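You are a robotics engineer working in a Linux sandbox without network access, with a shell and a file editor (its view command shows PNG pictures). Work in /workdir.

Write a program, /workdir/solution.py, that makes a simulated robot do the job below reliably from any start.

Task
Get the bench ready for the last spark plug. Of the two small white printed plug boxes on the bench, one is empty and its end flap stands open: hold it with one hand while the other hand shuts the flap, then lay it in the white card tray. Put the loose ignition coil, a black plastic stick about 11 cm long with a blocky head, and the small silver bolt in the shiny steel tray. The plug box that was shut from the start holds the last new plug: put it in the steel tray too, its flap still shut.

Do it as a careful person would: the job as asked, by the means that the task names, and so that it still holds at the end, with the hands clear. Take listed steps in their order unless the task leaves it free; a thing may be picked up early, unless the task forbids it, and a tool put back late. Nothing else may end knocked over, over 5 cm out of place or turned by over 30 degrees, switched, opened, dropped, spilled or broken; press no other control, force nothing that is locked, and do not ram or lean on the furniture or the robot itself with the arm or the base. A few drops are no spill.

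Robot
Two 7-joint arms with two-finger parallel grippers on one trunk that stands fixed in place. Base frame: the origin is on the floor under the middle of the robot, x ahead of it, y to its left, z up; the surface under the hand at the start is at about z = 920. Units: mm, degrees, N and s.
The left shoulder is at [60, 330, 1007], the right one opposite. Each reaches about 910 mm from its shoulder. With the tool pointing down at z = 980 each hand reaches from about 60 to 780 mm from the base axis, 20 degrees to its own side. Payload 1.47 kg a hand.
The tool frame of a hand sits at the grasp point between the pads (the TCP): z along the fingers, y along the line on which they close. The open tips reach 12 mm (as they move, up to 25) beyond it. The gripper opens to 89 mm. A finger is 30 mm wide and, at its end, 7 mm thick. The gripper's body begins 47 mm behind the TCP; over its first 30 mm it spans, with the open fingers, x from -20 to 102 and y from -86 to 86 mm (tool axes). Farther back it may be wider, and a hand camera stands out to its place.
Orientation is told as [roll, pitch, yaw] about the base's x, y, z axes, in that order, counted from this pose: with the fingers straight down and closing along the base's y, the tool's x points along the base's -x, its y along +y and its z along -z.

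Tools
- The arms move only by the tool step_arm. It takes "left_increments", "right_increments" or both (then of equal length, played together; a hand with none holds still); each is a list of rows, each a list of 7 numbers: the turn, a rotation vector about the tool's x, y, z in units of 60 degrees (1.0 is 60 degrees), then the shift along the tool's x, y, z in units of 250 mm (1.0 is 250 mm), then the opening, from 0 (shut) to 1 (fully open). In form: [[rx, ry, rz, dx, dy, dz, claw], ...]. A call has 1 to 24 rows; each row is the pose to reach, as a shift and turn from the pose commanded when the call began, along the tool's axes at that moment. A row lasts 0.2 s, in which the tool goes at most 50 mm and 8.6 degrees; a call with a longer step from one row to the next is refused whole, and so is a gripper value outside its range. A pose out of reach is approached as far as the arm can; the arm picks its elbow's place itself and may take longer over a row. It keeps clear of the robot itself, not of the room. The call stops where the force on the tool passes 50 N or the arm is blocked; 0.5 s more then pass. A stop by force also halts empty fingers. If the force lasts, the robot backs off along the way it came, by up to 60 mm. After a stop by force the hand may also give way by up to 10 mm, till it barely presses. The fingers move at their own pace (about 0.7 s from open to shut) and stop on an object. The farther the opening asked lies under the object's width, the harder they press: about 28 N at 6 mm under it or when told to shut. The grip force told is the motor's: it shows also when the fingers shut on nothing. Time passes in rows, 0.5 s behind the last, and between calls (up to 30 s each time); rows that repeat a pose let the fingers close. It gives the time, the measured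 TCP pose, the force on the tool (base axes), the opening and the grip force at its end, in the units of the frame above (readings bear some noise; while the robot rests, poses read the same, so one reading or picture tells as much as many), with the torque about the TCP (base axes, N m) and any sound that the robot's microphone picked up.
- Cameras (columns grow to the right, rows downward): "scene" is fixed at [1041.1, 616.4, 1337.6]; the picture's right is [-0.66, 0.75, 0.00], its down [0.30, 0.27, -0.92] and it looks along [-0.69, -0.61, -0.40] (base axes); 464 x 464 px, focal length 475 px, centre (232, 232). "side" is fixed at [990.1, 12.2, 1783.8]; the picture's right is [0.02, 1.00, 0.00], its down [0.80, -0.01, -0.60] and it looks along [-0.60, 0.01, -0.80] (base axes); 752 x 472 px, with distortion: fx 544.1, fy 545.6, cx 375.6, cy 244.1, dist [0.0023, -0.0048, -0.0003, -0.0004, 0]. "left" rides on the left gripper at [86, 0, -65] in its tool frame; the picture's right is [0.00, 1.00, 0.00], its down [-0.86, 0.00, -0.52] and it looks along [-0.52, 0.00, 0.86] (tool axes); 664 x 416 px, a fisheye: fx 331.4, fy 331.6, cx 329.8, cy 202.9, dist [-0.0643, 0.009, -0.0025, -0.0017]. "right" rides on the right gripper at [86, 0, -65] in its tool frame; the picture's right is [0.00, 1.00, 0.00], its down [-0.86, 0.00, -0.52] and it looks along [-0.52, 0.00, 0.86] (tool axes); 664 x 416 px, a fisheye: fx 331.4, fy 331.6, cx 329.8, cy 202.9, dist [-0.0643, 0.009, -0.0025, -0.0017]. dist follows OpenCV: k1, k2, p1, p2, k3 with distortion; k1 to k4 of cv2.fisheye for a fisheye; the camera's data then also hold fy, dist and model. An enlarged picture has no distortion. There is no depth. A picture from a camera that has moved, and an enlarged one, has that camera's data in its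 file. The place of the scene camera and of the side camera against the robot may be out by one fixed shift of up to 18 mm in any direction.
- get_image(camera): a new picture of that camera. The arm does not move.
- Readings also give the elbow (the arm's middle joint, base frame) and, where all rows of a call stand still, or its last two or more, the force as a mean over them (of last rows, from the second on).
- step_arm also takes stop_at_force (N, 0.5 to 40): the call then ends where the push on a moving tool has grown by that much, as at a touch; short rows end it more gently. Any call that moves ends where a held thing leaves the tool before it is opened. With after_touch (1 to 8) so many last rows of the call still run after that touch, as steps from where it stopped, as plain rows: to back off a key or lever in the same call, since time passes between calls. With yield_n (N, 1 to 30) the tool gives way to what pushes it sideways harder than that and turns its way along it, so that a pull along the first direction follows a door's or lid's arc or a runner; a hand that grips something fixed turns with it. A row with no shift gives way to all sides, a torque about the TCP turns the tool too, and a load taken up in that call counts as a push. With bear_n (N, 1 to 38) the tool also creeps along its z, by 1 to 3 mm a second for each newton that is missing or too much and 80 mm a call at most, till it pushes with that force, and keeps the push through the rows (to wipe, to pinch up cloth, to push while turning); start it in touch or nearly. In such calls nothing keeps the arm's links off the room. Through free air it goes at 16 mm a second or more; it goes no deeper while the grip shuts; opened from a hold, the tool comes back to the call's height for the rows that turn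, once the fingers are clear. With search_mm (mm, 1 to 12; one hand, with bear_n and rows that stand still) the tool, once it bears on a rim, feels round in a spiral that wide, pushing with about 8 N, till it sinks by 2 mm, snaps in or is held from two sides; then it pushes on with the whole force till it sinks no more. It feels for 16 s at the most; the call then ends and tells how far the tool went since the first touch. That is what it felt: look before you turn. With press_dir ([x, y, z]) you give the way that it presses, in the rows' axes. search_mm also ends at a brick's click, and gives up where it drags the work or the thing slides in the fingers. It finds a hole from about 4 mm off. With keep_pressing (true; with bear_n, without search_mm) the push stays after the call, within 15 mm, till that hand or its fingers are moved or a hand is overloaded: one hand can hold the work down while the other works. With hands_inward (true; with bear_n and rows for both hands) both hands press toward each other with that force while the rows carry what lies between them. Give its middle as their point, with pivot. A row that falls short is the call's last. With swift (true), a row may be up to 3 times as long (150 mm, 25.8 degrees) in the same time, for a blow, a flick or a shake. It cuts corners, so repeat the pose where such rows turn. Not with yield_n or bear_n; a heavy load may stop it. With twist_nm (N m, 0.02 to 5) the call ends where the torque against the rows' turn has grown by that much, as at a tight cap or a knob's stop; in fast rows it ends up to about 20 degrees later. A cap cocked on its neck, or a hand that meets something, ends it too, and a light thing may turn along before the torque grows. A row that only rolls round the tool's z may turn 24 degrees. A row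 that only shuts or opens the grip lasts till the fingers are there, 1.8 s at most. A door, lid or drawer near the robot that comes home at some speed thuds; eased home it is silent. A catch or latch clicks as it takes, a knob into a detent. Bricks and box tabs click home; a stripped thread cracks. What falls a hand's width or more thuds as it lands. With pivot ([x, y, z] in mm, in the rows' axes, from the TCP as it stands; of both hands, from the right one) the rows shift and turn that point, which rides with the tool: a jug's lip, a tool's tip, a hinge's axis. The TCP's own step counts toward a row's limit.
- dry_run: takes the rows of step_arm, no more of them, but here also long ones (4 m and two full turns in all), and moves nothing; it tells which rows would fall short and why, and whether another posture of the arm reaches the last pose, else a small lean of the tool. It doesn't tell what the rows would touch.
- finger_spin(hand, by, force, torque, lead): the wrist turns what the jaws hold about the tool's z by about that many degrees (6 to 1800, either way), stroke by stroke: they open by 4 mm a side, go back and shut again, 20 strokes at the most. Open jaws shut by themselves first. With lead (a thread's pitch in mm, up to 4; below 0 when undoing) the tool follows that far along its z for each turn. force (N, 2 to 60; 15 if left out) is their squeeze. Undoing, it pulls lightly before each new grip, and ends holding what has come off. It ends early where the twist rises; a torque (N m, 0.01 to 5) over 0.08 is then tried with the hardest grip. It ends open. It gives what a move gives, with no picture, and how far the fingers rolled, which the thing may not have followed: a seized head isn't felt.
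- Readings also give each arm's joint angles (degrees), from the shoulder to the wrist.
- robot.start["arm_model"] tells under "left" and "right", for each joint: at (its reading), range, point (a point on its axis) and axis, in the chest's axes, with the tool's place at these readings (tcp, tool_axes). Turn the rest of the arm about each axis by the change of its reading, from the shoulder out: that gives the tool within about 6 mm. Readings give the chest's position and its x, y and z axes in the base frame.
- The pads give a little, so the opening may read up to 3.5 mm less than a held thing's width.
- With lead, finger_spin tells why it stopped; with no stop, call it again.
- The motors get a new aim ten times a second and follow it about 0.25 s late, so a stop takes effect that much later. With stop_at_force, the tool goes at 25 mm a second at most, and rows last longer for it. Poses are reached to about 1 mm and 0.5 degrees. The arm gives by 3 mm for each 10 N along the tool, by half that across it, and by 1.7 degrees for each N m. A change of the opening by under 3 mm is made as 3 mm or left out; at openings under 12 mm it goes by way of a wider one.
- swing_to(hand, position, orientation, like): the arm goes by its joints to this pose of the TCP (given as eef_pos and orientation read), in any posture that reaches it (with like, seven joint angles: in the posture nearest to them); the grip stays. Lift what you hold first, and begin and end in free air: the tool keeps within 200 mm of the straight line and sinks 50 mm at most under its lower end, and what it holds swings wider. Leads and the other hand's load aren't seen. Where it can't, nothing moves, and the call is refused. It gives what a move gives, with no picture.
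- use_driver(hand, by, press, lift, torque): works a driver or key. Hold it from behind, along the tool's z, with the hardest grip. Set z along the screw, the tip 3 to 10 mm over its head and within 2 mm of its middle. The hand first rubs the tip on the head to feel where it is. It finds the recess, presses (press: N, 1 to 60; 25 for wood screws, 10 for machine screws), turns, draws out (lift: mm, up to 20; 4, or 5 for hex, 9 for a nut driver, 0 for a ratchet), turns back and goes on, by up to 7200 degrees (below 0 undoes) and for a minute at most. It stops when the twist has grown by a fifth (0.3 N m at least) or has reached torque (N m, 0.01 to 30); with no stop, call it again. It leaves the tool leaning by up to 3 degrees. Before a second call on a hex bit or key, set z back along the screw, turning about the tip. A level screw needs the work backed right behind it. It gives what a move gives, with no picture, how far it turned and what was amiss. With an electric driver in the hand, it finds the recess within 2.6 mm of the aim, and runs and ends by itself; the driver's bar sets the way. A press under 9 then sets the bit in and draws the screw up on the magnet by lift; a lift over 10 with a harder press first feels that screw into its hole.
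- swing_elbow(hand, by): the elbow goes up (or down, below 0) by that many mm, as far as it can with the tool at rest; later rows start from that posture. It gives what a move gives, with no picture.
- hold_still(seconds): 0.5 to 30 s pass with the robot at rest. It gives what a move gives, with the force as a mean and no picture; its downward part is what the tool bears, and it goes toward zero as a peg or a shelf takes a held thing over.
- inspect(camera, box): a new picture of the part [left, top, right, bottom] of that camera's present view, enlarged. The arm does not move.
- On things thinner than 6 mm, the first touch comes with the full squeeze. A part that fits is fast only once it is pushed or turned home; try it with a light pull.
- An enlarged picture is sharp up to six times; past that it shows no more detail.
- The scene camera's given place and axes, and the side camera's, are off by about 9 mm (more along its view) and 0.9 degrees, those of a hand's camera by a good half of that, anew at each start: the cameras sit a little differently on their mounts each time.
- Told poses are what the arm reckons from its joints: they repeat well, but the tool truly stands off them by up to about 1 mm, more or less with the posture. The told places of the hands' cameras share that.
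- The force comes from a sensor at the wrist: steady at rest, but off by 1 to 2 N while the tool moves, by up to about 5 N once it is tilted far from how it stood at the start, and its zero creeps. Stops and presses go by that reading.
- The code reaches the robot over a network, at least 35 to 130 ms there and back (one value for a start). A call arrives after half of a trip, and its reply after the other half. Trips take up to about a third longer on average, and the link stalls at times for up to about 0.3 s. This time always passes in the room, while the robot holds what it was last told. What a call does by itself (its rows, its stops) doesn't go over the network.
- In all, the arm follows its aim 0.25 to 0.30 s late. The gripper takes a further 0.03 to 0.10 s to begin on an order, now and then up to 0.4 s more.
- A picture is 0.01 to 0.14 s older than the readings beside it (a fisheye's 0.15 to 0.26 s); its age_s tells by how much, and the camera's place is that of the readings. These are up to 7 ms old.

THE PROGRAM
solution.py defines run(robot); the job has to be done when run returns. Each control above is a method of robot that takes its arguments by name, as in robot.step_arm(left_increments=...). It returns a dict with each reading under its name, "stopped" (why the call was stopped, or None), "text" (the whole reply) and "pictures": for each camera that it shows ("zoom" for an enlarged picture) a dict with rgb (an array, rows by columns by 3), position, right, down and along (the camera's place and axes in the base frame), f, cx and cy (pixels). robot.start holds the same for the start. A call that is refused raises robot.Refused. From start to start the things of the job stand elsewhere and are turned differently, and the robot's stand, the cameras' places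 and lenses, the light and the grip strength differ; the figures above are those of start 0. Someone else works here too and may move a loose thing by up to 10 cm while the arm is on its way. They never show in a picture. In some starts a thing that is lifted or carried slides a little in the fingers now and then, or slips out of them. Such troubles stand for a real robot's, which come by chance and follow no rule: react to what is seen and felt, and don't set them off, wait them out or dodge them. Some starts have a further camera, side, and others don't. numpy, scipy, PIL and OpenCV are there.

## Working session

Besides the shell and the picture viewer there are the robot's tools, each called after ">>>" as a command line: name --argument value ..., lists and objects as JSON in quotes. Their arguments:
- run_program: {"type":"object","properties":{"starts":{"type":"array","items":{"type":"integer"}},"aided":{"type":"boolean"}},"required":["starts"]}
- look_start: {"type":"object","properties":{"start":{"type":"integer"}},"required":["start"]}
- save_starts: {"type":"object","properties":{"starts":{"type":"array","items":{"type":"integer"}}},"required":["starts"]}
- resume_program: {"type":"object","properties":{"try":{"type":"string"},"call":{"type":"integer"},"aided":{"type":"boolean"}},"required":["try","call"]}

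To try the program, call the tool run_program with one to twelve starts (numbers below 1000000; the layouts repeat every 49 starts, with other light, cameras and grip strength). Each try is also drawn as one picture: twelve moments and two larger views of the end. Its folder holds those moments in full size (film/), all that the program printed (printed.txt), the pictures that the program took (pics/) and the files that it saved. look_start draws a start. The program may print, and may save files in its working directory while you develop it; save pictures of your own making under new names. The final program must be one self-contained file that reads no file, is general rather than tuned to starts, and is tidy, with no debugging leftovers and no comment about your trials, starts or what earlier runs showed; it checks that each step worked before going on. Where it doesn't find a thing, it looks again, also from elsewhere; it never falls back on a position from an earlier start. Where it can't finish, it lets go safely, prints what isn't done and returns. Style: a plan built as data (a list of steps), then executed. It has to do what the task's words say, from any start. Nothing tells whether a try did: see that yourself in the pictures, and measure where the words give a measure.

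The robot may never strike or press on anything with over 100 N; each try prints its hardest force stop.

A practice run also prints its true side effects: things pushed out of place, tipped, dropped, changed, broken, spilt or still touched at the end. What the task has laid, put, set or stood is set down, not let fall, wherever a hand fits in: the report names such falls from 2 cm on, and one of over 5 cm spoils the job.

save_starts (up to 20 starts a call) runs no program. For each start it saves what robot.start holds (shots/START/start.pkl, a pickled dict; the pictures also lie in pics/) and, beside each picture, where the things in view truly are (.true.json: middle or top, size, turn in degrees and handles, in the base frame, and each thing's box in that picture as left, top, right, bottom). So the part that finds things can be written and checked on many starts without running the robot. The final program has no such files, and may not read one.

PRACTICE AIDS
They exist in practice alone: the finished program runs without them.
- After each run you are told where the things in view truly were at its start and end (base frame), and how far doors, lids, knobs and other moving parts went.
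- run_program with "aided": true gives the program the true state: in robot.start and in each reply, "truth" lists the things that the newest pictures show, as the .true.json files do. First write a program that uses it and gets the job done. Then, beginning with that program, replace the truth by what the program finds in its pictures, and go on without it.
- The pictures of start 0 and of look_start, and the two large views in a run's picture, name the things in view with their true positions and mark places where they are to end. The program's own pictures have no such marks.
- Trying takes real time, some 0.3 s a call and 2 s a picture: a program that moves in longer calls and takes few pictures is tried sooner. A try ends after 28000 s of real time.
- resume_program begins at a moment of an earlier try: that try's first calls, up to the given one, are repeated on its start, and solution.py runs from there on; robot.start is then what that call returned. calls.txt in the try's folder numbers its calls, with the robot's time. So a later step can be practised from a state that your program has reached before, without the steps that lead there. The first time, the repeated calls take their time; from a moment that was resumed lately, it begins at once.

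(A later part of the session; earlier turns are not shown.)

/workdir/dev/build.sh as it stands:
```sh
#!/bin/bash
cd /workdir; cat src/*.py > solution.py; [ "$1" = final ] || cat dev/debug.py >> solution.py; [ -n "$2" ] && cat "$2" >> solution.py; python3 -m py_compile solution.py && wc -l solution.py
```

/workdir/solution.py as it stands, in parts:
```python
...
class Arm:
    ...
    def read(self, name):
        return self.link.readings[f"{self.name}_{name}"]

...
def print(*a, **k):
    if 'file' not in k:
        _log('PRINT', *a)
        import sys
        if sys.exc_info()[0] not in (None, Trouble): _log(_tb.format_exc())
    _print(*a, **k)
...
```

View /tmp/m.png

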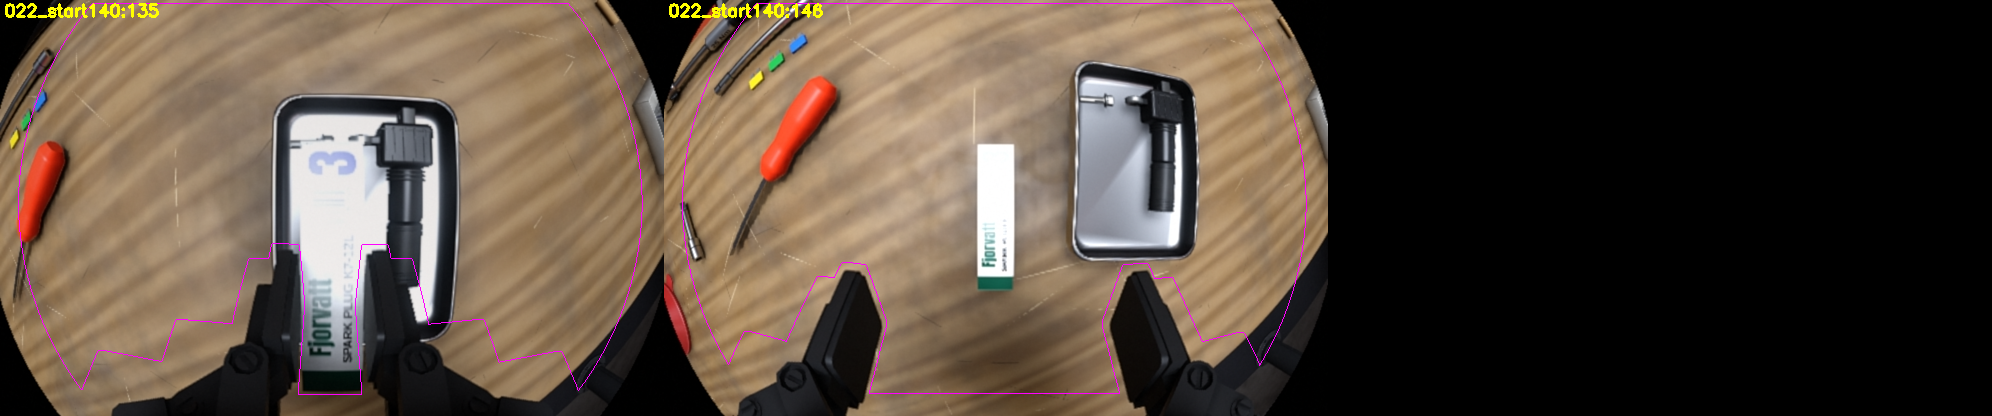

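>>> run_program --starts '[164,165,166,167,168,169,170,171,172,173,174,176]'

```text
start 164: the program ran to its end; ended at 261 s after 137 calls; force stops 0; side effects: none; picture: runs/025_start164/film.png
truly, at the start (base frame, mm): number 1 plug box middle [637.0, -283.0, 932.0], turned 86.0 degrees; end flap middle [641.0, -223.0, 953.0], turned to 130.0 degrees (shut 0.0, open 170.0); white card tray middle [332.0, -52.0, 935.0], turned 1.0 degrees; coil bolt middle [355.0, 153.0, 925.0], turned -90.0 degrees; steel parts tray middle [485.0, 199.0, 932.0], turned -50.0 degrees; ignition coil middle [757.0, 339.0, 932.0], turned -82.0 degrees; number 3 plug box middle [700.0, -150.0, 932.0], turned -90.0 degrees; vice jaw middle [242.0, -950.0, 990.0], slid to 0.0 (shut 0.0, open 80.0); blue rag middle [594.0, -535.0, 926.0], its own corners [[523.0, -677.0, 923.0], [528.0, -676.0, 929.0], [530.0, -395.0, 929.0], [525.0, -396.0, 923.0]], 53% lying open; cardboard plug sleeve middle [523.0, -80.0, 927.0], turned -80.0 degrees; vice screw bar middle [168.0, -950.0, 966.0], turned to 0.0 degrees (shut 0.0, open 200.0)
truly, at the end (base frame, mm): number 1 plug box middle [329.0, -53.0, 936.0], turned -179.0 degrees; end flap middle [278.0, -53.0, 936.0], turned to 0.0 degrees (shut 0.0, open 170.0); white card tray middle [332.0, -52.0, 935.0], turned 1.0 degrees; coil bolt middle [541.0, 184.0, 929.0], turned -82.0 degrees; steel parts tray middle [485.0, 199.0, 932.0], turned -50.0 degrees; ignition coil middle [486.0, 179.0, 936.0], turned -50.0 degrees; number 3 plug box middle [491.0, 224.0, 936.0], turned -50.0 degrees; blue rag middle [594.0, -535.0, 926.0], its own corners [[523.0, -677.0, 923.0], [528.0, -676.0, 929.0], [530.0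, -395.0, 929.0], [525.0, -396.0, 923.0]], 53% lying open; red screwdriver middle [635.0, 565.0, 933.0], turned -31.0 degrees
truly, parts that move: end flap turns from 0 (shut) to 170 (open) degrees: 130 at the start, -0 to 130 on the way, 0 at the end; vice jaw slides from 0 (shut) to 80 (open) mm: 0 at the start, 0 to 0 on the way, 0 at the end; vice screw bar turns from 0 (shut) to 200 (open) degrees: 0 at the start, 0 to 0 on the way, 0 at the end; blue ratchet square drive turns from 0 (shut) to 360 (open) degrees: 0 at the start, 0 to 0 on the way, 0 at the end; end flap turns from 0 (shut) to 170 (open) degrees: 130 at the start, 130 to 130 on the way, 130 at the end; end flap turns from 0 (shut) to 170 (open) degrees: 0 at the start, 0 to 0 on the way, 0 at the end; blue ratchet reverse lever turns from -25 (shut) to 25 (open) degrees: 25 at the start, 25 to 25 on the way, 25 at the end; end flap turns from 0 (shut) to 170 (open) degrees: 0 at the start, 0 to 0 on the way, 0 at the end
The bench is ready.

start 165: the program ran to its end; ended at 276 s after 140 calls; force stops 0; side effects: none; picture: runs/025_start165/film.png
truly, at the start (base frame, mm): number 1 plug box middle [629.0, -344.0, 932.0], turned 166.0 degrees; end flap middle [570.0, -329.0, 953.0], turned to 130.0 degrees (shut 0.0, open 170.0); white card tray middle [288.0, -56.0, 935.0], turned -59.0 degrees; coil bolt middle [305.0, 154.0, 925.0], turned -90.0 degrees; steel parts tray middle [326.0, 290.0, 932.0], turned -102.0 degrees; ignition coil middle [707.0, 339.0, 932.0], turned -82.0 degrees; number 3 plug box middle [650.0, -150.0, 932.0], turned -90.0 degrees; cardboard plug sleeve middle [473.0, -80.0, 927.0], turned -80.0 degrees; cardboard plug sleeve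 middle [514.0, -154.0, 927.0], turned -150.0 degrees; old number 1 spark plug middle [646.0, 166.0, 927.0], turned 113.0 degrees; old number 2 spark plug middle [660.0, 111.0, 927.0], turned 96.0 degrees; blue rag middle [545.0, -535.0, 926.0], its own corners [[473.0, -677.0, 923.0], [478.0, -676.0, 929.0], [480.0, -395.0, 929.0], [476.0, -396.0, 923.0]], 53% lying open; end flap middle [650.0, -200.0, 932.0], turned to 0.0 degrees (shut 0.0, open 170.0)
truly, at the end (base frame, mm): number 1 plug box middle [286.0, -53.0, 936.0], turned 122.0 degrees; end flap middle [260.0, -10.0, 936.0], turned to 0.0 degrees (shut 0.0, open 170.0); white card tray middle [288.0, -56.0, 935.0], turned -59.0 degrees; coil bolt middle [349.0, 237.0, 929.0], turned -134.0 degrees; steel parts tray middle [327.0, 290.0, 932.0], turned -102.0 degrees; ignition coil middle [313.0, 282.0, 936.0], turned -103.0 degrees; number 3 plug box middle [351.0, 299.0, 936.0], turned 78.0 degrees; end flap middle [361.0, 349.0, 936.0], turned to 0.0 degrees (shut 0.0, open 170.0); blue rag middle [545.0, -535.0, 926.0], its own corners [[473.0, -677.0, 923.0], [478.0, -676.0, 929.0], [480.0, -395.0, 929.0], [476.0, -396.0, 923.0]], 53% lying open; red screwdriver middle [585.0, 565.0, 933.0], turned -31.0 degrees
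truly, parts that move: end flap turns from 0 (shut) to 170 (open) degrees: 130 at the start, 130 to 130 on the way, 130 at the end; end flap turns from 0 (shut) to 170 (open) degrees: 0 at the start, 0 to 0 on the way, 0 at the end; end flap turns from 0 (shut) to 170 (open) degrees: 130 at the start, 0 to 130 on the way, 0 at the end; blue ratchet square drive turns from 0 (shut) to 360 (open) degrees: 0 at the start, 0 to 0 on the way, 0 at the end; blue ratchet reverse lever turns from -25 (shut) to 25 (open) degrees: 25 at the start, 25 to 25 on the way, 25 at the end; end flap turns from 0 (shut) to 170 (open) degrees: 130 at the start, 130 to 130 on the way, 130 at the end; end flap turns from 0 (shut) to 170 (open) degrees: 130 at the start, 130 to 130 on the way, 130 at the end; end flap turns from 0 (shut) to 170 (open) degrees: 130 at the start, 14.9 to 130 on the way, 14.9 at the end
The bench is ready.

start 166: the program ran to its end; ended at 327 s after 170 calls; force stops 0; side effects: none; picture: runs/025_start166/film.png
truly, at the start (base frame, mm): number 1 plug box middle [689.0, -126.0, 932.0], turned -95.0 degrees; end flap middle [683.0, -186.0, 953.0], turned to 130.0 degrees (shut 0.0, open 170.0); white card tray middle [350.0, -298.0, 935.0], turned 50.0 degrees; coil bolt middle [405.0, 103.0, 925.0], turned -90.0 degrees; steel parts tray middle [411.0, 200.0, 932.0], turned -178.0 degrees; ignition coil middle [807.0, 289.0, 932.0], turned -82.0 degrees; number 3 plug box middle [750.0, -200.0, 932.0], turned -90.0 degrees; cardboard plug sleeve middle [573.0, -130.0, 927.0], turned -80.0 degrees; cardboard plug sleeve middle [614.0, -204.0, 927.0], turned -150.0 degrees; old number 1 spark plug middle [746.0, 116.0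, 927.0], turned 113.0 degrees; old number 2 spark plug middle [760.0, 61.0, 927.0], turned 96.0 degrees
truly, at the end (base frame, mm): number 1 plug box middle [350.0, -298.0, 936.0], turned -130.0 degrees; end flap middle [318.0, -337.0, 936.0], turned to 0.0 degrees (shut 0.0, open 170.0); white card tray middle [350.0, -298.0, 935.0], turned 50.0 degrees; coil bolt middle [368.0, 167.0, 929.0], turned 174.0 degrees; steel parts tray middle [411.0, 200.0, 932.0], turned -178.0 degrees; ignition coil middle [399.0, 209.0, 936.0], turned -178.0 degrees; number 3 plug box middle [428.0, 179.0, 936.0], turned 2.0 degrees; blue rag middle [644.0, -585.0, 926.0], its own corners [[573.0, -727.0, 923.0], [578.0, -726.0, 929.0], [579.0, -445.0, 929.0], [575.0, -446.0, 923.0]], 53% lying open
truly, parts that move: end flap turns from 0 (shut) to 170 (open) degrees: 130 at the start, 0 to 130 on the way, 0 at the end; end flap turns from 0 (shut) to 170 (open) degrees: 130 at the start, 130 to 130 on the way, 130 at the end; end flap turns from 0 (shut) to 170 (open) degrees: 0 at the start, 0 to 0 on the way, 0 at the end; blue ratchet reverse lever turns from -25 (shut) to 25 (open) degrees: 25 at the start, 25 to 25 on the way, 25 at the end; blue ratchet square drive turns from 0 (shut) to 360 (open) degrees: 0 at the start, 0 to 0 on the way, 0 at the end; end flap turns from 0 (shut) to 170 (open) degrees: 130 at the start, 130 to 130 on the way, 130 at the end; end flap turns from 0 (shut) to 170 (open) degrees: 130 at the start, 130 to 130 on the way, 130 at the end; end flap turns from 0 (shut) to 170 (open) degrees: 130 at the start, 130 to 130 on the way, 130 at the end
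Trying to shut the flap of the empty box: the empty box is not between the fingers.
Trying to lay the empty box in the card tray: the empty box is not between the fingers.
The bench is ready.

start 167: the program ran to its end; ended at 290 s after 141 calls; force stops 0; side effects: none; picture: runs/025_start167/film.png
truly, at the start (base frame, mm): number 1 plug box middle [676.0, -319.0, 932.0], turned -15.0 degrees; end flap middle [734.0, -335.0, 953.0], turned to 130.0 degrees (shut 0.0, open 170.0); white card tray middle [405.0, -161.0, 935.0], turned -122.0 degrees; coil bolt middle [355.0, 154.0, 925.0], turned -90.0 degrees; steel parts tray middle [417.0, 303.0, 932.0], turned 46.0 degrees; ignition coil middle [757.0, 339.0, 932.0], turned -82.0 degrees; number 3 plug box middle [700.0, -150.0, 932.0], turned -90.0 degrees; cardboard plug sleeve middle [523.0, -80.0, 927.0], turned -80.0 degrees; cardboard plug sleeve middle [564.0, -154.0, 927.0], turned -150.0 degrees; old number 1 spark plug middle [696.0, 166.0, 927.0], turned 113.0 degrees; old number 2 spark plug middle [710.0, 111.0, 927.0], turned 96.0 degrees; blue rag middle [595.0, -535.0, 926.0], its own corners [[523.0, -677.0, 923.0], [528.0, -676.0, 929.0], [530.0, -395.0, 929.0], [526.0, -396.0, 923.0]], 53% lying open
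truly, at the end (base frame, mm): number 1 plug box middle [404.0, -165.0, 936.0], turned -121.0 degrees; end flap middle [378.0, -208.0, 936.0], turned to 0.0 degrees (shut 0.0, open 170.0); white card tray middle [405.0, -161.0, 935.0], turned -122.0 degrees; coil bolt middle [408.0, 248.0, 929.0], turned -167.0 degrees; steel parts tray middle [417.0, 303.0, 932.0], turned 46.0 degrees; ignition coil middle [402.0, 303.0, 936.0], turned -134.0 degrees; number 3 plug box middle [444.0, 299.0, 936.0], turned -135.0 degrees; end flap middle [409.0, 264.0, 936.0], turned to 0.0 degrees (shut 0.0, open 170.0); blue rag middle [595.0, -535.0, 926.0], its own corners [[523.0, -677.0, 923.0], [528.0, -676.0, 929.0], [530.0, -395.0, 929.0], [526.0, -396.0, 923.0]], 53% lying open; red screwdriver middle [635.0, 565.0, 933.0], turned -31.0 degrees
truly, parts that move: end flap turns from 0 (shut) to 170 (open) degrees: 130 at the start, 0 to 130 on the way, 0 at the end; blue ratchet square drive turns from 0 (shut) to 360 (open) degrees: 0 at the start, 0 to 0 on the way, 0 at the end; end flap turns from 0 (shut) to 170 (open) degrees: 130 at the start, 130 to 130 on the way, 130 at the end; end flap turns from 0 (shut) to 170 (open) degrees: 0 at the start, 0 to 0 on the way, 0 at the end; blue ratchet reverse lever turns from -25 (shut) to 25 (open) degrees: 25 at the start, 25 to 25 on the way, 25 at the end; end flap turns from 0 (shut) to 170 (open) degrees: 130 at the start, 130 to 130 on the way, 130 at the end; end flap turns from 0 (shut) to 170 (open) degrees: 130 at the start, 130 to 130 on the way, 130 at the end; end flap turns from 0 (shut) to 170 (open) degrees: 130 at the start, 130 to 130 on the way, 130 at the end
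The bench is ready.

start 168: the program ran to its end; ended at 289 s after 148 calls; force stops 0; side effects: none; picture: runs/025_start168/film.png
truly, at the start (base frame, mm): number 1 plug box middle [401.0, -259.0, 932.0], turned -164.0 degrees; end flap middle [343.0, -276.0, 953.0], turned to 130.0 degrees (shut 0.0, open 170.0); white card tray middle [296.0, -25.0, 935.0], turned 26.0 degrees; coil bolt middle [355.0, 153.0, 925.0], turned -90.0 degrees; steel parts tray middle [472.0, 62.0, 932.0], turned -89.0 degrees; ignition coil middle [757.0, 339.0, 932.0], turned -82.0 degrees; number 3 plug box middle [700.0, -150.0, 932.0], turned -90.0 degrees; cardboard plug sleeve middle [523.0, -80.0, 927.0], turned -80.0 degrees; cardboard plug sleeve middle [564.0, -154.0, 927.0], turned -150.0 degrees; old number 1 spark plug middle [696.0, 166.0, 927.0], turned 113.0 degrees; old number 2 spark plug middle [710.0, 111.0, 927.0], turned 96.0 degrees
truly, at the end (base frame, mm): number 1 plug box middle [294.0, -27.0, 936.0], turned -154.0 degrees; end flap middle [248.0, -49.0, 936.0], turned to 0.0 degrees (shut 0.0, open 170.0); white card tray middle [296.0, -25.0, 935.0], turned 26.0 degrees; coil bolt middle [506.0, 15.0, 929.0], turned -122.0 degrees; steel parts tray middle [472.0, 62.0, 932.0], turned -89.0 degrees; ignition coil middle [459.0, 46.0, 936.0], turned -89.0 degrees; number 3 plug box middle [493.0, 77.0, 936.0], turned 91.0 degrees; blue rag middle [594.0, -535.0, 926.0], its own corners [[523.0, -677.0, 923.0], [528.0, -676.0, 929.0], [530.0, -395.0, 929.0], [525.0, -396.0, 923.0]], 53% lying open; red screwdriver middle [635.0, 565.0, 933.0], turned -31.0 degrees
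truly, parts that move: end flap turns from 0 (shut) to 170 (open) degrees: 130 at the start, 0 to 130 on the way, 0 at the end; blue ratchet square drive turns from 0 (shut) to 360 (open) degrees: 0 at the start, 0 to 0 on the way, 0 at the end; end flap turns from 0 (shut) to 170 (open) degrees: 130 at the start, 130 to 130 on the way, 130 at the end; end flap turns from 0 (shut) to 170 (open) degrees: 0 at the start, 0 to 0 on the way, 0 at the end; blue ratchet reverse lever turns from -25 (shut) to 25 (open) degrees: 25 at the start, 25 to 25 on the way, 25 at the end; end flap turns from 0 (shut) to 170 (open) degrees: 130 at the start, 130 to 130 on the way, 130 at the end; end flap turns from 0 (shut) to 170 (open) degrees: 130 at the start, 13.8 to 130 on the way, 13.8 at the end; end flap turns from 0 (shut) to 170 (open) degrees: -0 at the start, -0 to -0 on the way, -0 at the end
Trying to put the coil in the steel tray: the coil is no longer where it was.
The bench is ready.

start 169: the program ran to its end; ended at 355 s after 183 calls; force stops 0; side effects: none; picture: runs/025_start169/film.png
truly, at the start (base frame, mm): number 1 plug box middle [650.0, -70.0, 932.0], turned 48.0 degrees; end flap middle [691.0, -25.0, 953.0], turned to 130.0 degrees (shut 0.0, open 170.0); white card tray middle [399.0, 63.0, 935.0], turned -2.0 degrees; coil bolt middle [405.0, 153.0, 925.0], turned -90.0 degrees; steel parts tray middle [494.0, 326.0, 932.0], turned 96.0 degrees; ignition coil middle [807.0, 339.0, 932.0], turned -82.0 degrees; number 3 plug box middle [750.0, -150.0, 932.0], turned -90.0 degrees; cardboard plug sleeve middle [573.0, -80.0, 927.0], turned -80.0 degrees; cardboard plug sleeve middle [614.0, -154.0, 927.0], turned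 -150.0 degrees
truly, at the end (base frame, mm): number 1 plug box middle [394.0, 63.0, 936.0], turned 179.0 degrees; end flap middle [344.0, 64.0, 936.0], turned to 0.0 degrees (shut 0.0, open 170.0); white card tray middle [399.0, 63.0, 935.0], turned -2.0 degrees; coil bolt middle [531.0, 282.0, 929.0], turned -117.0 degrees; steel parts tray middle [494.0, 326.0, 932.0], turned 96.0 degrees; ignition coil middle [482.0, 310.0, 936.0], turned -83.0 degrees; number 3 plug box middle [513.0, 344.0, 936.0], turned -83.0 degrees; end flap middle [519.0, 294.0, 936.0], turned to 0.0 degrees (shut 0.0, open 170.0); blue rag middle [644.0, -535.0, 926.0], its own corners [[573.0, -677.0, 923.0], [578.0, -676.0, 929.0], [580.0, -395.0, 929.0], [575.0, -396.0, 923.0]], 53% lying open
truly, parts that move: end flap turns from 0 (shut) to 170 (open) degrees: 130 at the start, -0 to 130 on the way, 0 at the end; end flap turns from 0 (shut) to 170 (open) degrees: 130 at the start, 130 to 130 on the way, 130 at the end; end flap turns from 0 (shut) to 170 (open) degrees: 0 at the start, 0 to 0 on the way, 0 at the end; blue ratchet reverse lever turns from -25 (shut) to 25 (open) degrees: 25 at the start, 25 to 25 on the way, 25 at the end; blue ratchet square drive turns from 0 (shut) to 360 (open) degrees: 0 at the start, 0 to 0 on the way, 0 at the end; end flap turns from 0 (shut) to 170 (open) degrees: 130 at the start, 130 to 130 on the way, 130 at the end; end flap turns from 0 (shut) to 170 (open) degrees: 130 at the start, 130 to 130 on the way, 130 at the end; end flap turns from 0 (shut) to 170 (open) degrees: 130 at the start, 130 to 130 on the way, 130 at the end
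Trying to shut the flap of the empty box: the empty box is no longer where it was.
Trying to shut the flap of the empty box: the fingers hold something wider than the empty box.
Trying to put the full box in the steel tray: the full box is not between the fingers.
The bench is ready.

start 170: the program ran to its end; ended at 278 s after 152 calls; force stops 0; side effects: none; picture: runs/025_start170/film.png
truly, at the start (base frame, mm): number 1 plug box middle [575.0, -338.0, 932.0], turned 85.0 degrees; end flap middle [580.0, -278.0, 953.0], turned to 130.0 degrees (shut 0.0, open 170.0); white card tray middle [324.0, -284.0, 935.0], turned -7.0 degrees; coil bolt middle [355.0, 103.0, 925.0], turned -90.0 degrees; steel parts tray middle [540.0, 110.0, 932.0], turned 87.0 degrees; ignition coil middle [757.0, 289.0, 932.0], turned -82.0 degrees; number 3 plug box middle [700.0, -200.0, 932.0], turned -90.0 degrees; cardboard plug sleeve middle [523.0, -130.0, 927.0], turned -80.0 degrees; vice jaw middle [242.0, -1000.0, 990.0], slid to 0.0 (shut 0.0, open 80.0); blue rag middle [594.0, -585.0, 926.0], its own corners [[523.0, -727.0, 923.0], [528.0, -726.0, 929.0], [529.0, -445.0, 929.0], [525.0, -446.0, 923.0]], 53% lying open; vice screw bar middle [168.0, -1000.0, 966.0], turned to 0.0 degrees (shut 0.0, open 200.0); old number 1 spark plug middle [696.0, 116.0, 927.0], turned 113.0 degrees; old number 2 spark plug middle [710.0, 61.0, 927.0], turned 96.0 degrees; cardboard plug sleeve middle [564.0, -204.0, 927.0], turned -150.0 degrees
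truly, at the end (base frame, mm): number 1 plug box middle [322.0, -284.0, 936.0], turned 173.0 degrees; end flap middle [272.0, -278.0, 936.0], turned to 0.0 degrees (shut 0.0, open 170.0); white card tray middle [324.0, -284.0, 935.0], turned -7.0 degrees; coil bolt middle [571.0, 61.0, 929.0], turned -125.0 degrees; steel parts tray middle [540.0, 110.0, 932.0], turned 87.0 degrees; ignition coil middle [528.0, 99.0, 936.0], turned -94.0 degrees; number 3 plug box middle [563.0, 119.0, 936.0], turned -93.0 degrees; blue rag middle [594.0, -585.0, 926.0], its own corners [[523.0, -727.0, 923.0], [528.0, -726.0, 929.0], [529.0, -445.0, 929.0], [525.0, -446.0, 923.0]], 53% lying open; red screwdriver middle [635.0, 515.0, 933.0], turned -31.0 degrees
truly, parts that move: end flap turns from 0 (shut) to 170 (open) degrees: 130 at the start, 0 to 130 on the way, 0 at the end; vice jaw slides from 0 (shut) to 80 (open) mm: 0 at the start, 0 to 0 on the way, 0 at the end; vice screw bar turns from 0 (shut) to 200 (open) degrees: 0 at the start, 0 to 0 on the way, 0 at the end; end flap turns from 0 (shut) to 170 (open) degrees: 130 at the start, 130 to 130 on the way, 130 at the end; end flap turns from 0 (shut) to 170 (open) degrees: 0 at the start, 0 to 0 on the way, 0 at the end; blue ratchet reverse lever turns from -25 (shut) to 25 (open) degrees: 25 at the start, 25 to 25 on the way, 25 at the end; blue ratchet square drive turns from 0 (shut) to 360 (open) degrees: 0 at the start, 0 to 0 on the way, 0 at the end; end flap turns from 0 (shut) to 170 (open) degrees: 130 at the start, 130 to 130 on the way, 130 at the end
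Trying to put the coil in the steel tray: the coil is no longer where it was.
The bench is ready.

start 171: the program ran to its end; ended at 272 s after 138 calls; force stops 0; side effects: none; picture: runs/025_start171/film.png
truly, at the start (base frame, mm): number 1 plug box middle [547.0, -299.0, 932.0], turned -151.0 degrees; end flap middle [494.0, -329.0, 953.0], turned to 130.0 degrees (shut 0.0, open 170.0); white card tray middle [448.0, 13.0, 935.0], turned -165.0 degrees; coil bolt middle [355.0, 153.0, 925.0], turned -90.0 degrees; steel parts tray middle [617.0, 294.0, 932.0], turned 139.0 degrees; ignition coil middle [757.0, 339.0, 932.0], turned -82.0 degrees; number 3 plug box middle [700.0, -150.0, 932.0], turned -90.0 degrees; cardboard plug sleeve middle [523.0, -80.0, 927.0], turned -80.0 degrees; cardboard plug sleeve middle [564.0, -154.0, 927.0], turned -150.0 degrees; end flap middle [700.0, -201.0, 932.0], turned to 0.0 degrees (shut 0.0, open 170.0)
truly, at the end (base frame, mm): number 1 plug box middle [445.0, 12.0, 936.0], turned -165.0 degrees; end flap middle [396.0, -1.0, 936.0], turned to 0.0 degrees (shut 0.0, open 170.0); white card tray middle [448.0, 13.0, 935.0], turned -165.0 degrees; coil bolt middle [674.0, 288.0, 929.0], turned -73.0 degrees; steel parts tray middle [617.0, 294.0, 932.0], turned 139.0 degrees; ignition coil middle [619.0, 274.0, 936.0], turned -42.0 degrees; number 3 plug box middle [619.0, 319.0, 936.0], turned -40.0 degrees; blue rag middle [594.0, -535.0, 926.0], its own corners [[523.0, -677.0, 923.0], [528.0, -676.0, 929.0], [530.0, -395.0, 929.0], [525.0, -396.0, 923.0]], 53% lying open; red screwdriver middle [635.0, 565.0, 933.0], turned -31.0 degrees
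truly, parts that move: end flap turns from 0 (shut) to 170 (open) degrees: 130 at the start, 130 to 130 on the way, 130 at the end; end flap turns from 0 (shut) to 170 (open) degrees: 0 at the start, 0 to 0 on the way, 0 at the end; end flap turns from 0 (shut) to 170 (open) degrees: 130 at the start, 0 to 130 on the way, 0 at the end; blue ratchet square drive turns from 0 (shut) to 360 (open) degrees: 0 at the start, 0 to 0 on the way, 0 at the end; blue ratchet reverse lever turns from -25 (shut) to 25 (open) degrees: 25 at the start, 25 to 25 on the way, 25 at the end; end flap turns from 0 (shut) to 170 (open) degrees: 130 at the start, 130 to 130 on the way, 130 at the end; end flap turns from 0 (shut) to 170 (open) degrees: 130 at the start, 130 to 130 on the way, 130 at the end; end flap turns from 0 (shut) to 170 (open) degrees: 130 at the start, 130 to 130 on the way, 130 at the end
The bench is ready.

start 172: the program ran to its end; ended at 279 s after 145 calls; force stops 0; side effects: none; picture: runs/025_start172/film.png
truly, at the start (base frame, mm): number 1 plug box middle [480.0, -373.0, 932.0], turned 5.0 degrees; end flap middle [540.0, -368.0, 953.0], turned to 130.0 degrees (shut 0.0, open 170.0); white card tray middle [395.0, -202.0, 935.0], turned -72.0 degrees; coil bolt middle [305.0, 153.0, 925.0], turned -90.0 degrees; steel parts tray middle [431.0, 304.0, 932.0], turned 124.0 degrees; ignition coil middle [707.0, 339.0, 932.0], turned -82.0 degrees; number 3 plug box middle [650.0, -150.0, 932.0], turned -90.0 degrees; cardboard plug sleeve middle [473.0, -80.0, 927.0], turned -80.0 degrees; vice jaw middle [192.0, -950.0, 990.0], slid to 0.0 (shut 0.0, open 80.0); blue rag middle [544.0, -535.0, 926.0], its own corners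 [[473.0, -677.0, 923.0], [478.0, -676.0, 929.0], [480.0, -395.0, 929.0], [475.0, -396.0, 923.0]], 53% lying open; vice screw bar middle [118.0, -950.0, 966.0], turned to 0.0 degrees (shut 0.0, open 200.0); old number 1 spark plug middle [646.0, 166.0, 927.0], turned 113.0 degrees; old number 2 spark plug middle [660.0, 111.0, 927.0], turned 96.0 degrees; cardboard plug sleeve middle [514.0, -154.0, 927.0], turned -150.0 degrees
truly, at the end (base frame, mm): number 1 plug box middle [395.0, -202.0, 936.0], turned 108.0 degrees; end flap middle [379.0, -155.0, 936.0], turned to 0.0 degrees (shut 0.0, open 170.0); white card tray middle [395.0, -202.0, 935.0], turned -72.0 degrees; coil bolt middle [485.0, 283.0, 929.0], turned -90.0 degrees; steel parts tray middle [431.0, 304.0, 932.0], turned 124.0 degrees; ignition coil middle [427.0, 284.0, 936.0], turned -57.0 degrees; number 3 plug box middle [440.0, 328.0, 936.0], turned -57.0 degrees; blue rag middle [544.0, -535.0, 926.0], its own corners [[473.0, -677.0, 923.0], [478.0, -676.0, 929.0], [479.0, -395.0, 929.0], [475.0, -396.0, 923.0]], 53% lying open; end flap middle [468.0, 286.0, 936.0], turned to 0.0 degrees (shut 0.0, open 170.0); red screwdriver middle [585.0, 565.0, 933.0], turned -31.0 degrees
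truly, parts that move: end flap turns from 0 (shut) to 170 (open) degrees: 130 at the start, 0 to 130 on the way, 0 at the end; vice jaw slides from 0 (shut) to 80 (open) mm: 0 at the start, 0 to 0 on the way, 0 at the end; vice screw bar turns from 0 (shut) to 200 (open) degrees: 0 at the start, 0 to 0 on the way, 0 at the end; blue ratchet square drive turns from 0 (shut) to 360 (open) degrees: 0 at the start, 0 to 0 on the way, 0 at the end; blue ratchet reverse lever turns from -25 (shut) to 25 (open) degrees: 25 at the start, 25 to 25 on the way, 25 at the end; end flap turns from 0 (shut) to 170 (open) degrees: 130 at the start, 130 to 130 on the way, 130 at the end; end flap turns from 0 (shut) to 170 (open) degrees: 0 at the start, 0 to 0 on the way, 0 at the end; end flap turns from 0 (shut) to 170 (open) degrees: 130 at the start, 130 to 130 on the way, 130 at the end
Trying to put the coil in the steel tray: the coil is no longer where it was.
The bench is ready.

start 173: the program ran to its end; ended at 276 s after 139 calls; force stops 0; side effects: none; picture: runs/025_start173/film.png
truly, at the start (base frame, mm): number 1 plug box middle [511.0, -225.0, 932.0], turned 23.0 degrees; end flap middle [567.0, -201.0, 953.0], turned to 130.0 degrees (shut 0.0, open 170.0); white card tray middle [347.0, 22.0, 935.0], turned -135.0 degrees; coil bolt middle [355.0, 204.0, 925.0], turned -90.0 degrees; steel parts tray middle [606.0, 393.0, 932.0], turned -35.0 degrees; ignition coil middle [757.0, 389.0, 932.0], turned -82.0 degrees; number 3 plug box middle [700.0, -100.0, 932.0], turned -90.0 degrees; cardboard plug sleeve middle [523.0, -30.0, 927.0], turned -80.0 degrees; cardboard plug sleeve middle [564.0, -104.0, 927.0], turned -150.0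 degrees; end flap middle [700.0, -150.0, 932.0], turned to 0.0 degrees (shut 0.0, open 170.0)
truly, at the end (base frame, mm): number 1 plug box middle [345.0, 18.0, 936.0], turned -135.0 degrees; end flap middle [309.0, -17.0, 936.0], turned to 0.0 degrees (shut 0.0, open 170.0); white card tray middle [347.0, 22.0, 935.0], turned -135.0 degrees; coil bolt middle [550.0, 394.0, 929.0], turned 111.0 degrees; steel parts tray middle [606.0, 392.0, 932.0], turned -35.0 degrees; ignition coil middle [604.0, 408.0, 936.0], turned 143.0 degrees; number 3 plug box middle [606.0, 365.0, 936.0], turned -34.0 degrees; blue rag middle [595.0, -485.0, 926.0], its own corners [[523.0, -627.0, 923.0], [528.0, -626.0, 929.0], [530.0, -345.0, 929.0], [526.0, -346.0, 923.0]], 53% lying open; red screwdriver middle [635.0, 615.0, 933.0], turned -31.0 degrees
truly, parts that move: end flap turns from 0 (shut) to 170 (open) degrees: 130 at the start, 130 to 130 on the way, 130 at the end; end flap turns from 0 (shut) to 170 (open) degrees: 0 at the start, 0 to 0 on the way, 0 at the end; end flap turns from 0 (shut) to 170 (open) degrees: 130 at the start, 0 to 130 on the way, 0 at the end; blue ratchet square drive turns from 0 (shut) to 360 (open) degrees: 0 at the start, 0 to 0 on the way, 0 at the end; blue ratchet reverse lever turns from -25 (shut) to 25 (open) degrees: 25 at the start, 25 to 25 on the way, 25 at the end; end flap turns from 0 (shut) to 170 (open) degrees: 130 at the start, 130 to 130 on the way, 130 at the end; end flap turns from 0 (shut) to 170 (open) degrees: 130 at the start, 130 to 130 on the way, 130 at the end; end flap turns from 0 (shut) to 170 (open) degrees: 130 at the start, 130 to 130 on the way, 130 at the end
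The bench is ready.

start 174: the program ran to its end; ended at 293 s after 141 calls; force stops 0; side effects: none; picture: runs/025_start174/film.png
truly, at the start (base frame, mm): number 1 plug box middle [444.0, -361.0, 932.0], turned -67.0 degrees; end flap middle [468.0, -417.0, 953.0], turned to 130.0 degrees (shut 0.0, open 170.0); white card tray middle [416.0, -207.0, 935.0], turned -52.0 degrees; coil bolt middle [355.0, 203.0, 925.0], turned -90.0 degrees; steel parts tray middle [493.0, 164.0, 932.0], turned -16.0 degrees; ignition coil middle [757.0, 389.0, 932.0], turned -82.0 degrees; number 3 plug box middle [700.0, -100.0, 932.0], turned -90.0 degrees; cardboard plug sleeve middle [523.0, -30.0, 927.0], turned -80.0 degrees; cardboard plug sleeve middle [564.0, -104.0, 927.0], turned -150.0 degrees; old number 2 spark plug middle [710.0, 161.0, 927.0], turned 96.0 degrees; old number 1 spark plug middle [696.0, 216.0, 927.0], turned 113.0 degrees
truly, at the end (base frame, mm): number 1 plug box middle [416.0, -207.0, 936.0], turned 128.0 degrees; end flap middle [385.0, -167.0, 936.0], turned to 0.0 degrees (shut 0.0, open 170.0); white card tray middle [416.0, -207.0, 935.0], turned -52.0 degrees; coil bolt middle [439.0, 143.0, 929.0], turned 132.0 degrees; steel parts tray middle [493.0, 164.0, 932.0], turned -16.0 degrees; ignition coil middle [486.0, 177.0, 936.0], turned 164.0 degrees; number 3 plug box middle [502.0, 139.0, 936.0], turned 163.0 degrees; blue rag middle [594.0, -485.0, 926.0], its own corners [[523.0, -627.0, 923.0], [528.0, -626.0, 929.0], [530.0, -345.0, 929.0], [526.0, -346.0, 923.0]], 53% lying open; red screwdriver middle [635.0, 615.0, 933.0], turned -31.0 degrees
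truly, parts that move: end flap turns from 0 (shut) to 170 (open) degrees: 130 at the start, -0 to 130 on the way, 0 at the end; blue ratchet square drive turns from 0 (shut) to 360 (open) degrees: 0 at the start, 0 to 0 on the way, 0 at the end; blue ratchet reverse lever turns from -25 (shut) to 25 (open) degrees: 25 at the start, 25 to 25 on the way, 25 at the end; end flap turns from 0 (shut) to 170 (open) degrees: 130 at the start, 130 to 130 on the way, 130 at the end; end flap turns from 0 (shut) to 170 (open) degrees: 0 at the start, 0 to 0 on the way, 0 at the end; end flap turns from 0 (shut) to 170 (open) degrees: 0 at the start, 0 to 0 on the way, 0 at the end; end flap turns from 0 (shut) to 170 (open) degrees: 0 at the start, 0 to 0 on the way, 0 at the end; end flap turns from 0 (shut) to 170 (open) degrees: 0 at the start, 0 to 0 on the way, 0 at the end
The bench is ready.

start 176: the program ran to its end; ended at 285 s after 145 calls; force stops 0; side effects: none; picture: runs/025_start176/film.png
truly, at the start (base frame, mm): number 1 plug box middle [566.0, -285.0, 932.0], turned -21.0 degrees; end flap middle [623.0, -306.0, 953.0], turned to 130.0 degrees (shut 0.0, open 170.0); white card tray middle [321.0, -4.0, 935.0], turned -149.0 degrees; coil bolt middle [355.0, 103.0, 925.0], turned -90.0 degrees; steel parts tray middle [465.0, 203.0, 932.0], turned -178.0 degrees; ignition coil middle [757.0, 289.0, 932.0], turned -82.0 degrees; number 3 plug box middle [700.0, -200.0, 932.0], turned -90.0 degrees; cardboard plug sleeve middle [523.0, -130.0, 927.0], turned -80.0 degrees; cardboard plug sleeve middle [564.0, -204.0, 927.0], turned -150.0 degrees; old number 1 spark plug middle [696.0, 116.0, 927.0], turned 113.0 degrees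; old number 2 spark plug middle [710.0, 61.0, 927.0], turned 96.0 degrees
truly, at the end (base frame, mm): number 1 plug box middle [318.0, -6.0, 936.0], turned -149.0 degrees; end flap middle [275.0, -32.0, 936.0], turned to 0.0 degrees (shut 0.0, open 170.0); white card tray middle [321.0, -4.0, 935.0], turned -149.0 degrees; coil bolt middle [421.0, 170.0, 929.0], turned -39.0 degrees; steel parts tray middle [465.0, 203.0, 932.0], turned -178.0 degrees; ignition coil middle [451.0, 213.0, 936.0], turned -176.0 degrees; number 3 plug box middle [481.0, 183.0, 936.0], turned -178.0 degrees; blue rag middle [594.0, -585.0, 926.0], its own corners [[523.0, -727.0, 923.0], [528.0, -726.0, 929.0], [529.0, -445.0, 929.0], [525.0, -446.0, 923.0]], 53% lying open; red screwdriver middle [635.0, 515.0, 933.0], turned -31.0 degrees; end flap middle [431.0, 181.0, 936.0], turned to 0.0 degrees (shut 0.0, open 170.0)
truly, parts that move: end flap turns from 0 (shut) to 170 (open) degrees: 130 at the start, -0 to 130 on the way, 0 at the end; end flap turns from 0 (shut) to 170 (open) degrees: 130 at the start, 130 to 130 on the way, 130 at the end; end flap turns from 0 (shut) to 170 (open) degrees: 0 at the start, 0 to 0 on the way, 0 at the end; blue ratchet reverse lever turns from -25 (shut) to 25 (open) degrees: 25 at the start, 25 to 25 on the way, 25 at the end; blue ratchet square drive turns from 0 (shut) to 360 (open) degrees: 0 at the start, 0 to 0 on the way, 0 at the end; end flap turns from 0 (shut) to 170 (open) degrees: 130 at the start, 130 to 130 on the way, 130 at the end; end flap turns from 0 (shut) to 170 (open) degrees: 130 at the start, 130 to 130 on the way, 130 at the end; end flap turns from 0 (shut) to 170 (open) degrees: 130 at the start, 130 to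 130 on the way, 130 at the end
The bench is ready.
```

```bash
cd /workdir && dev/build.sh final && wc -l solution.py && cmp solution.py /tmp/final_022.py && echo same && python3 -c "import ast,sys;ast.parse(open('solution.py').read());print('ok')" && grep -n "open(\|truth\|imwrite\|debug\|DEBUG\|pickle" solution.py | head
```

```text
1805 solution.py
1805 solution.py
same
ok
```

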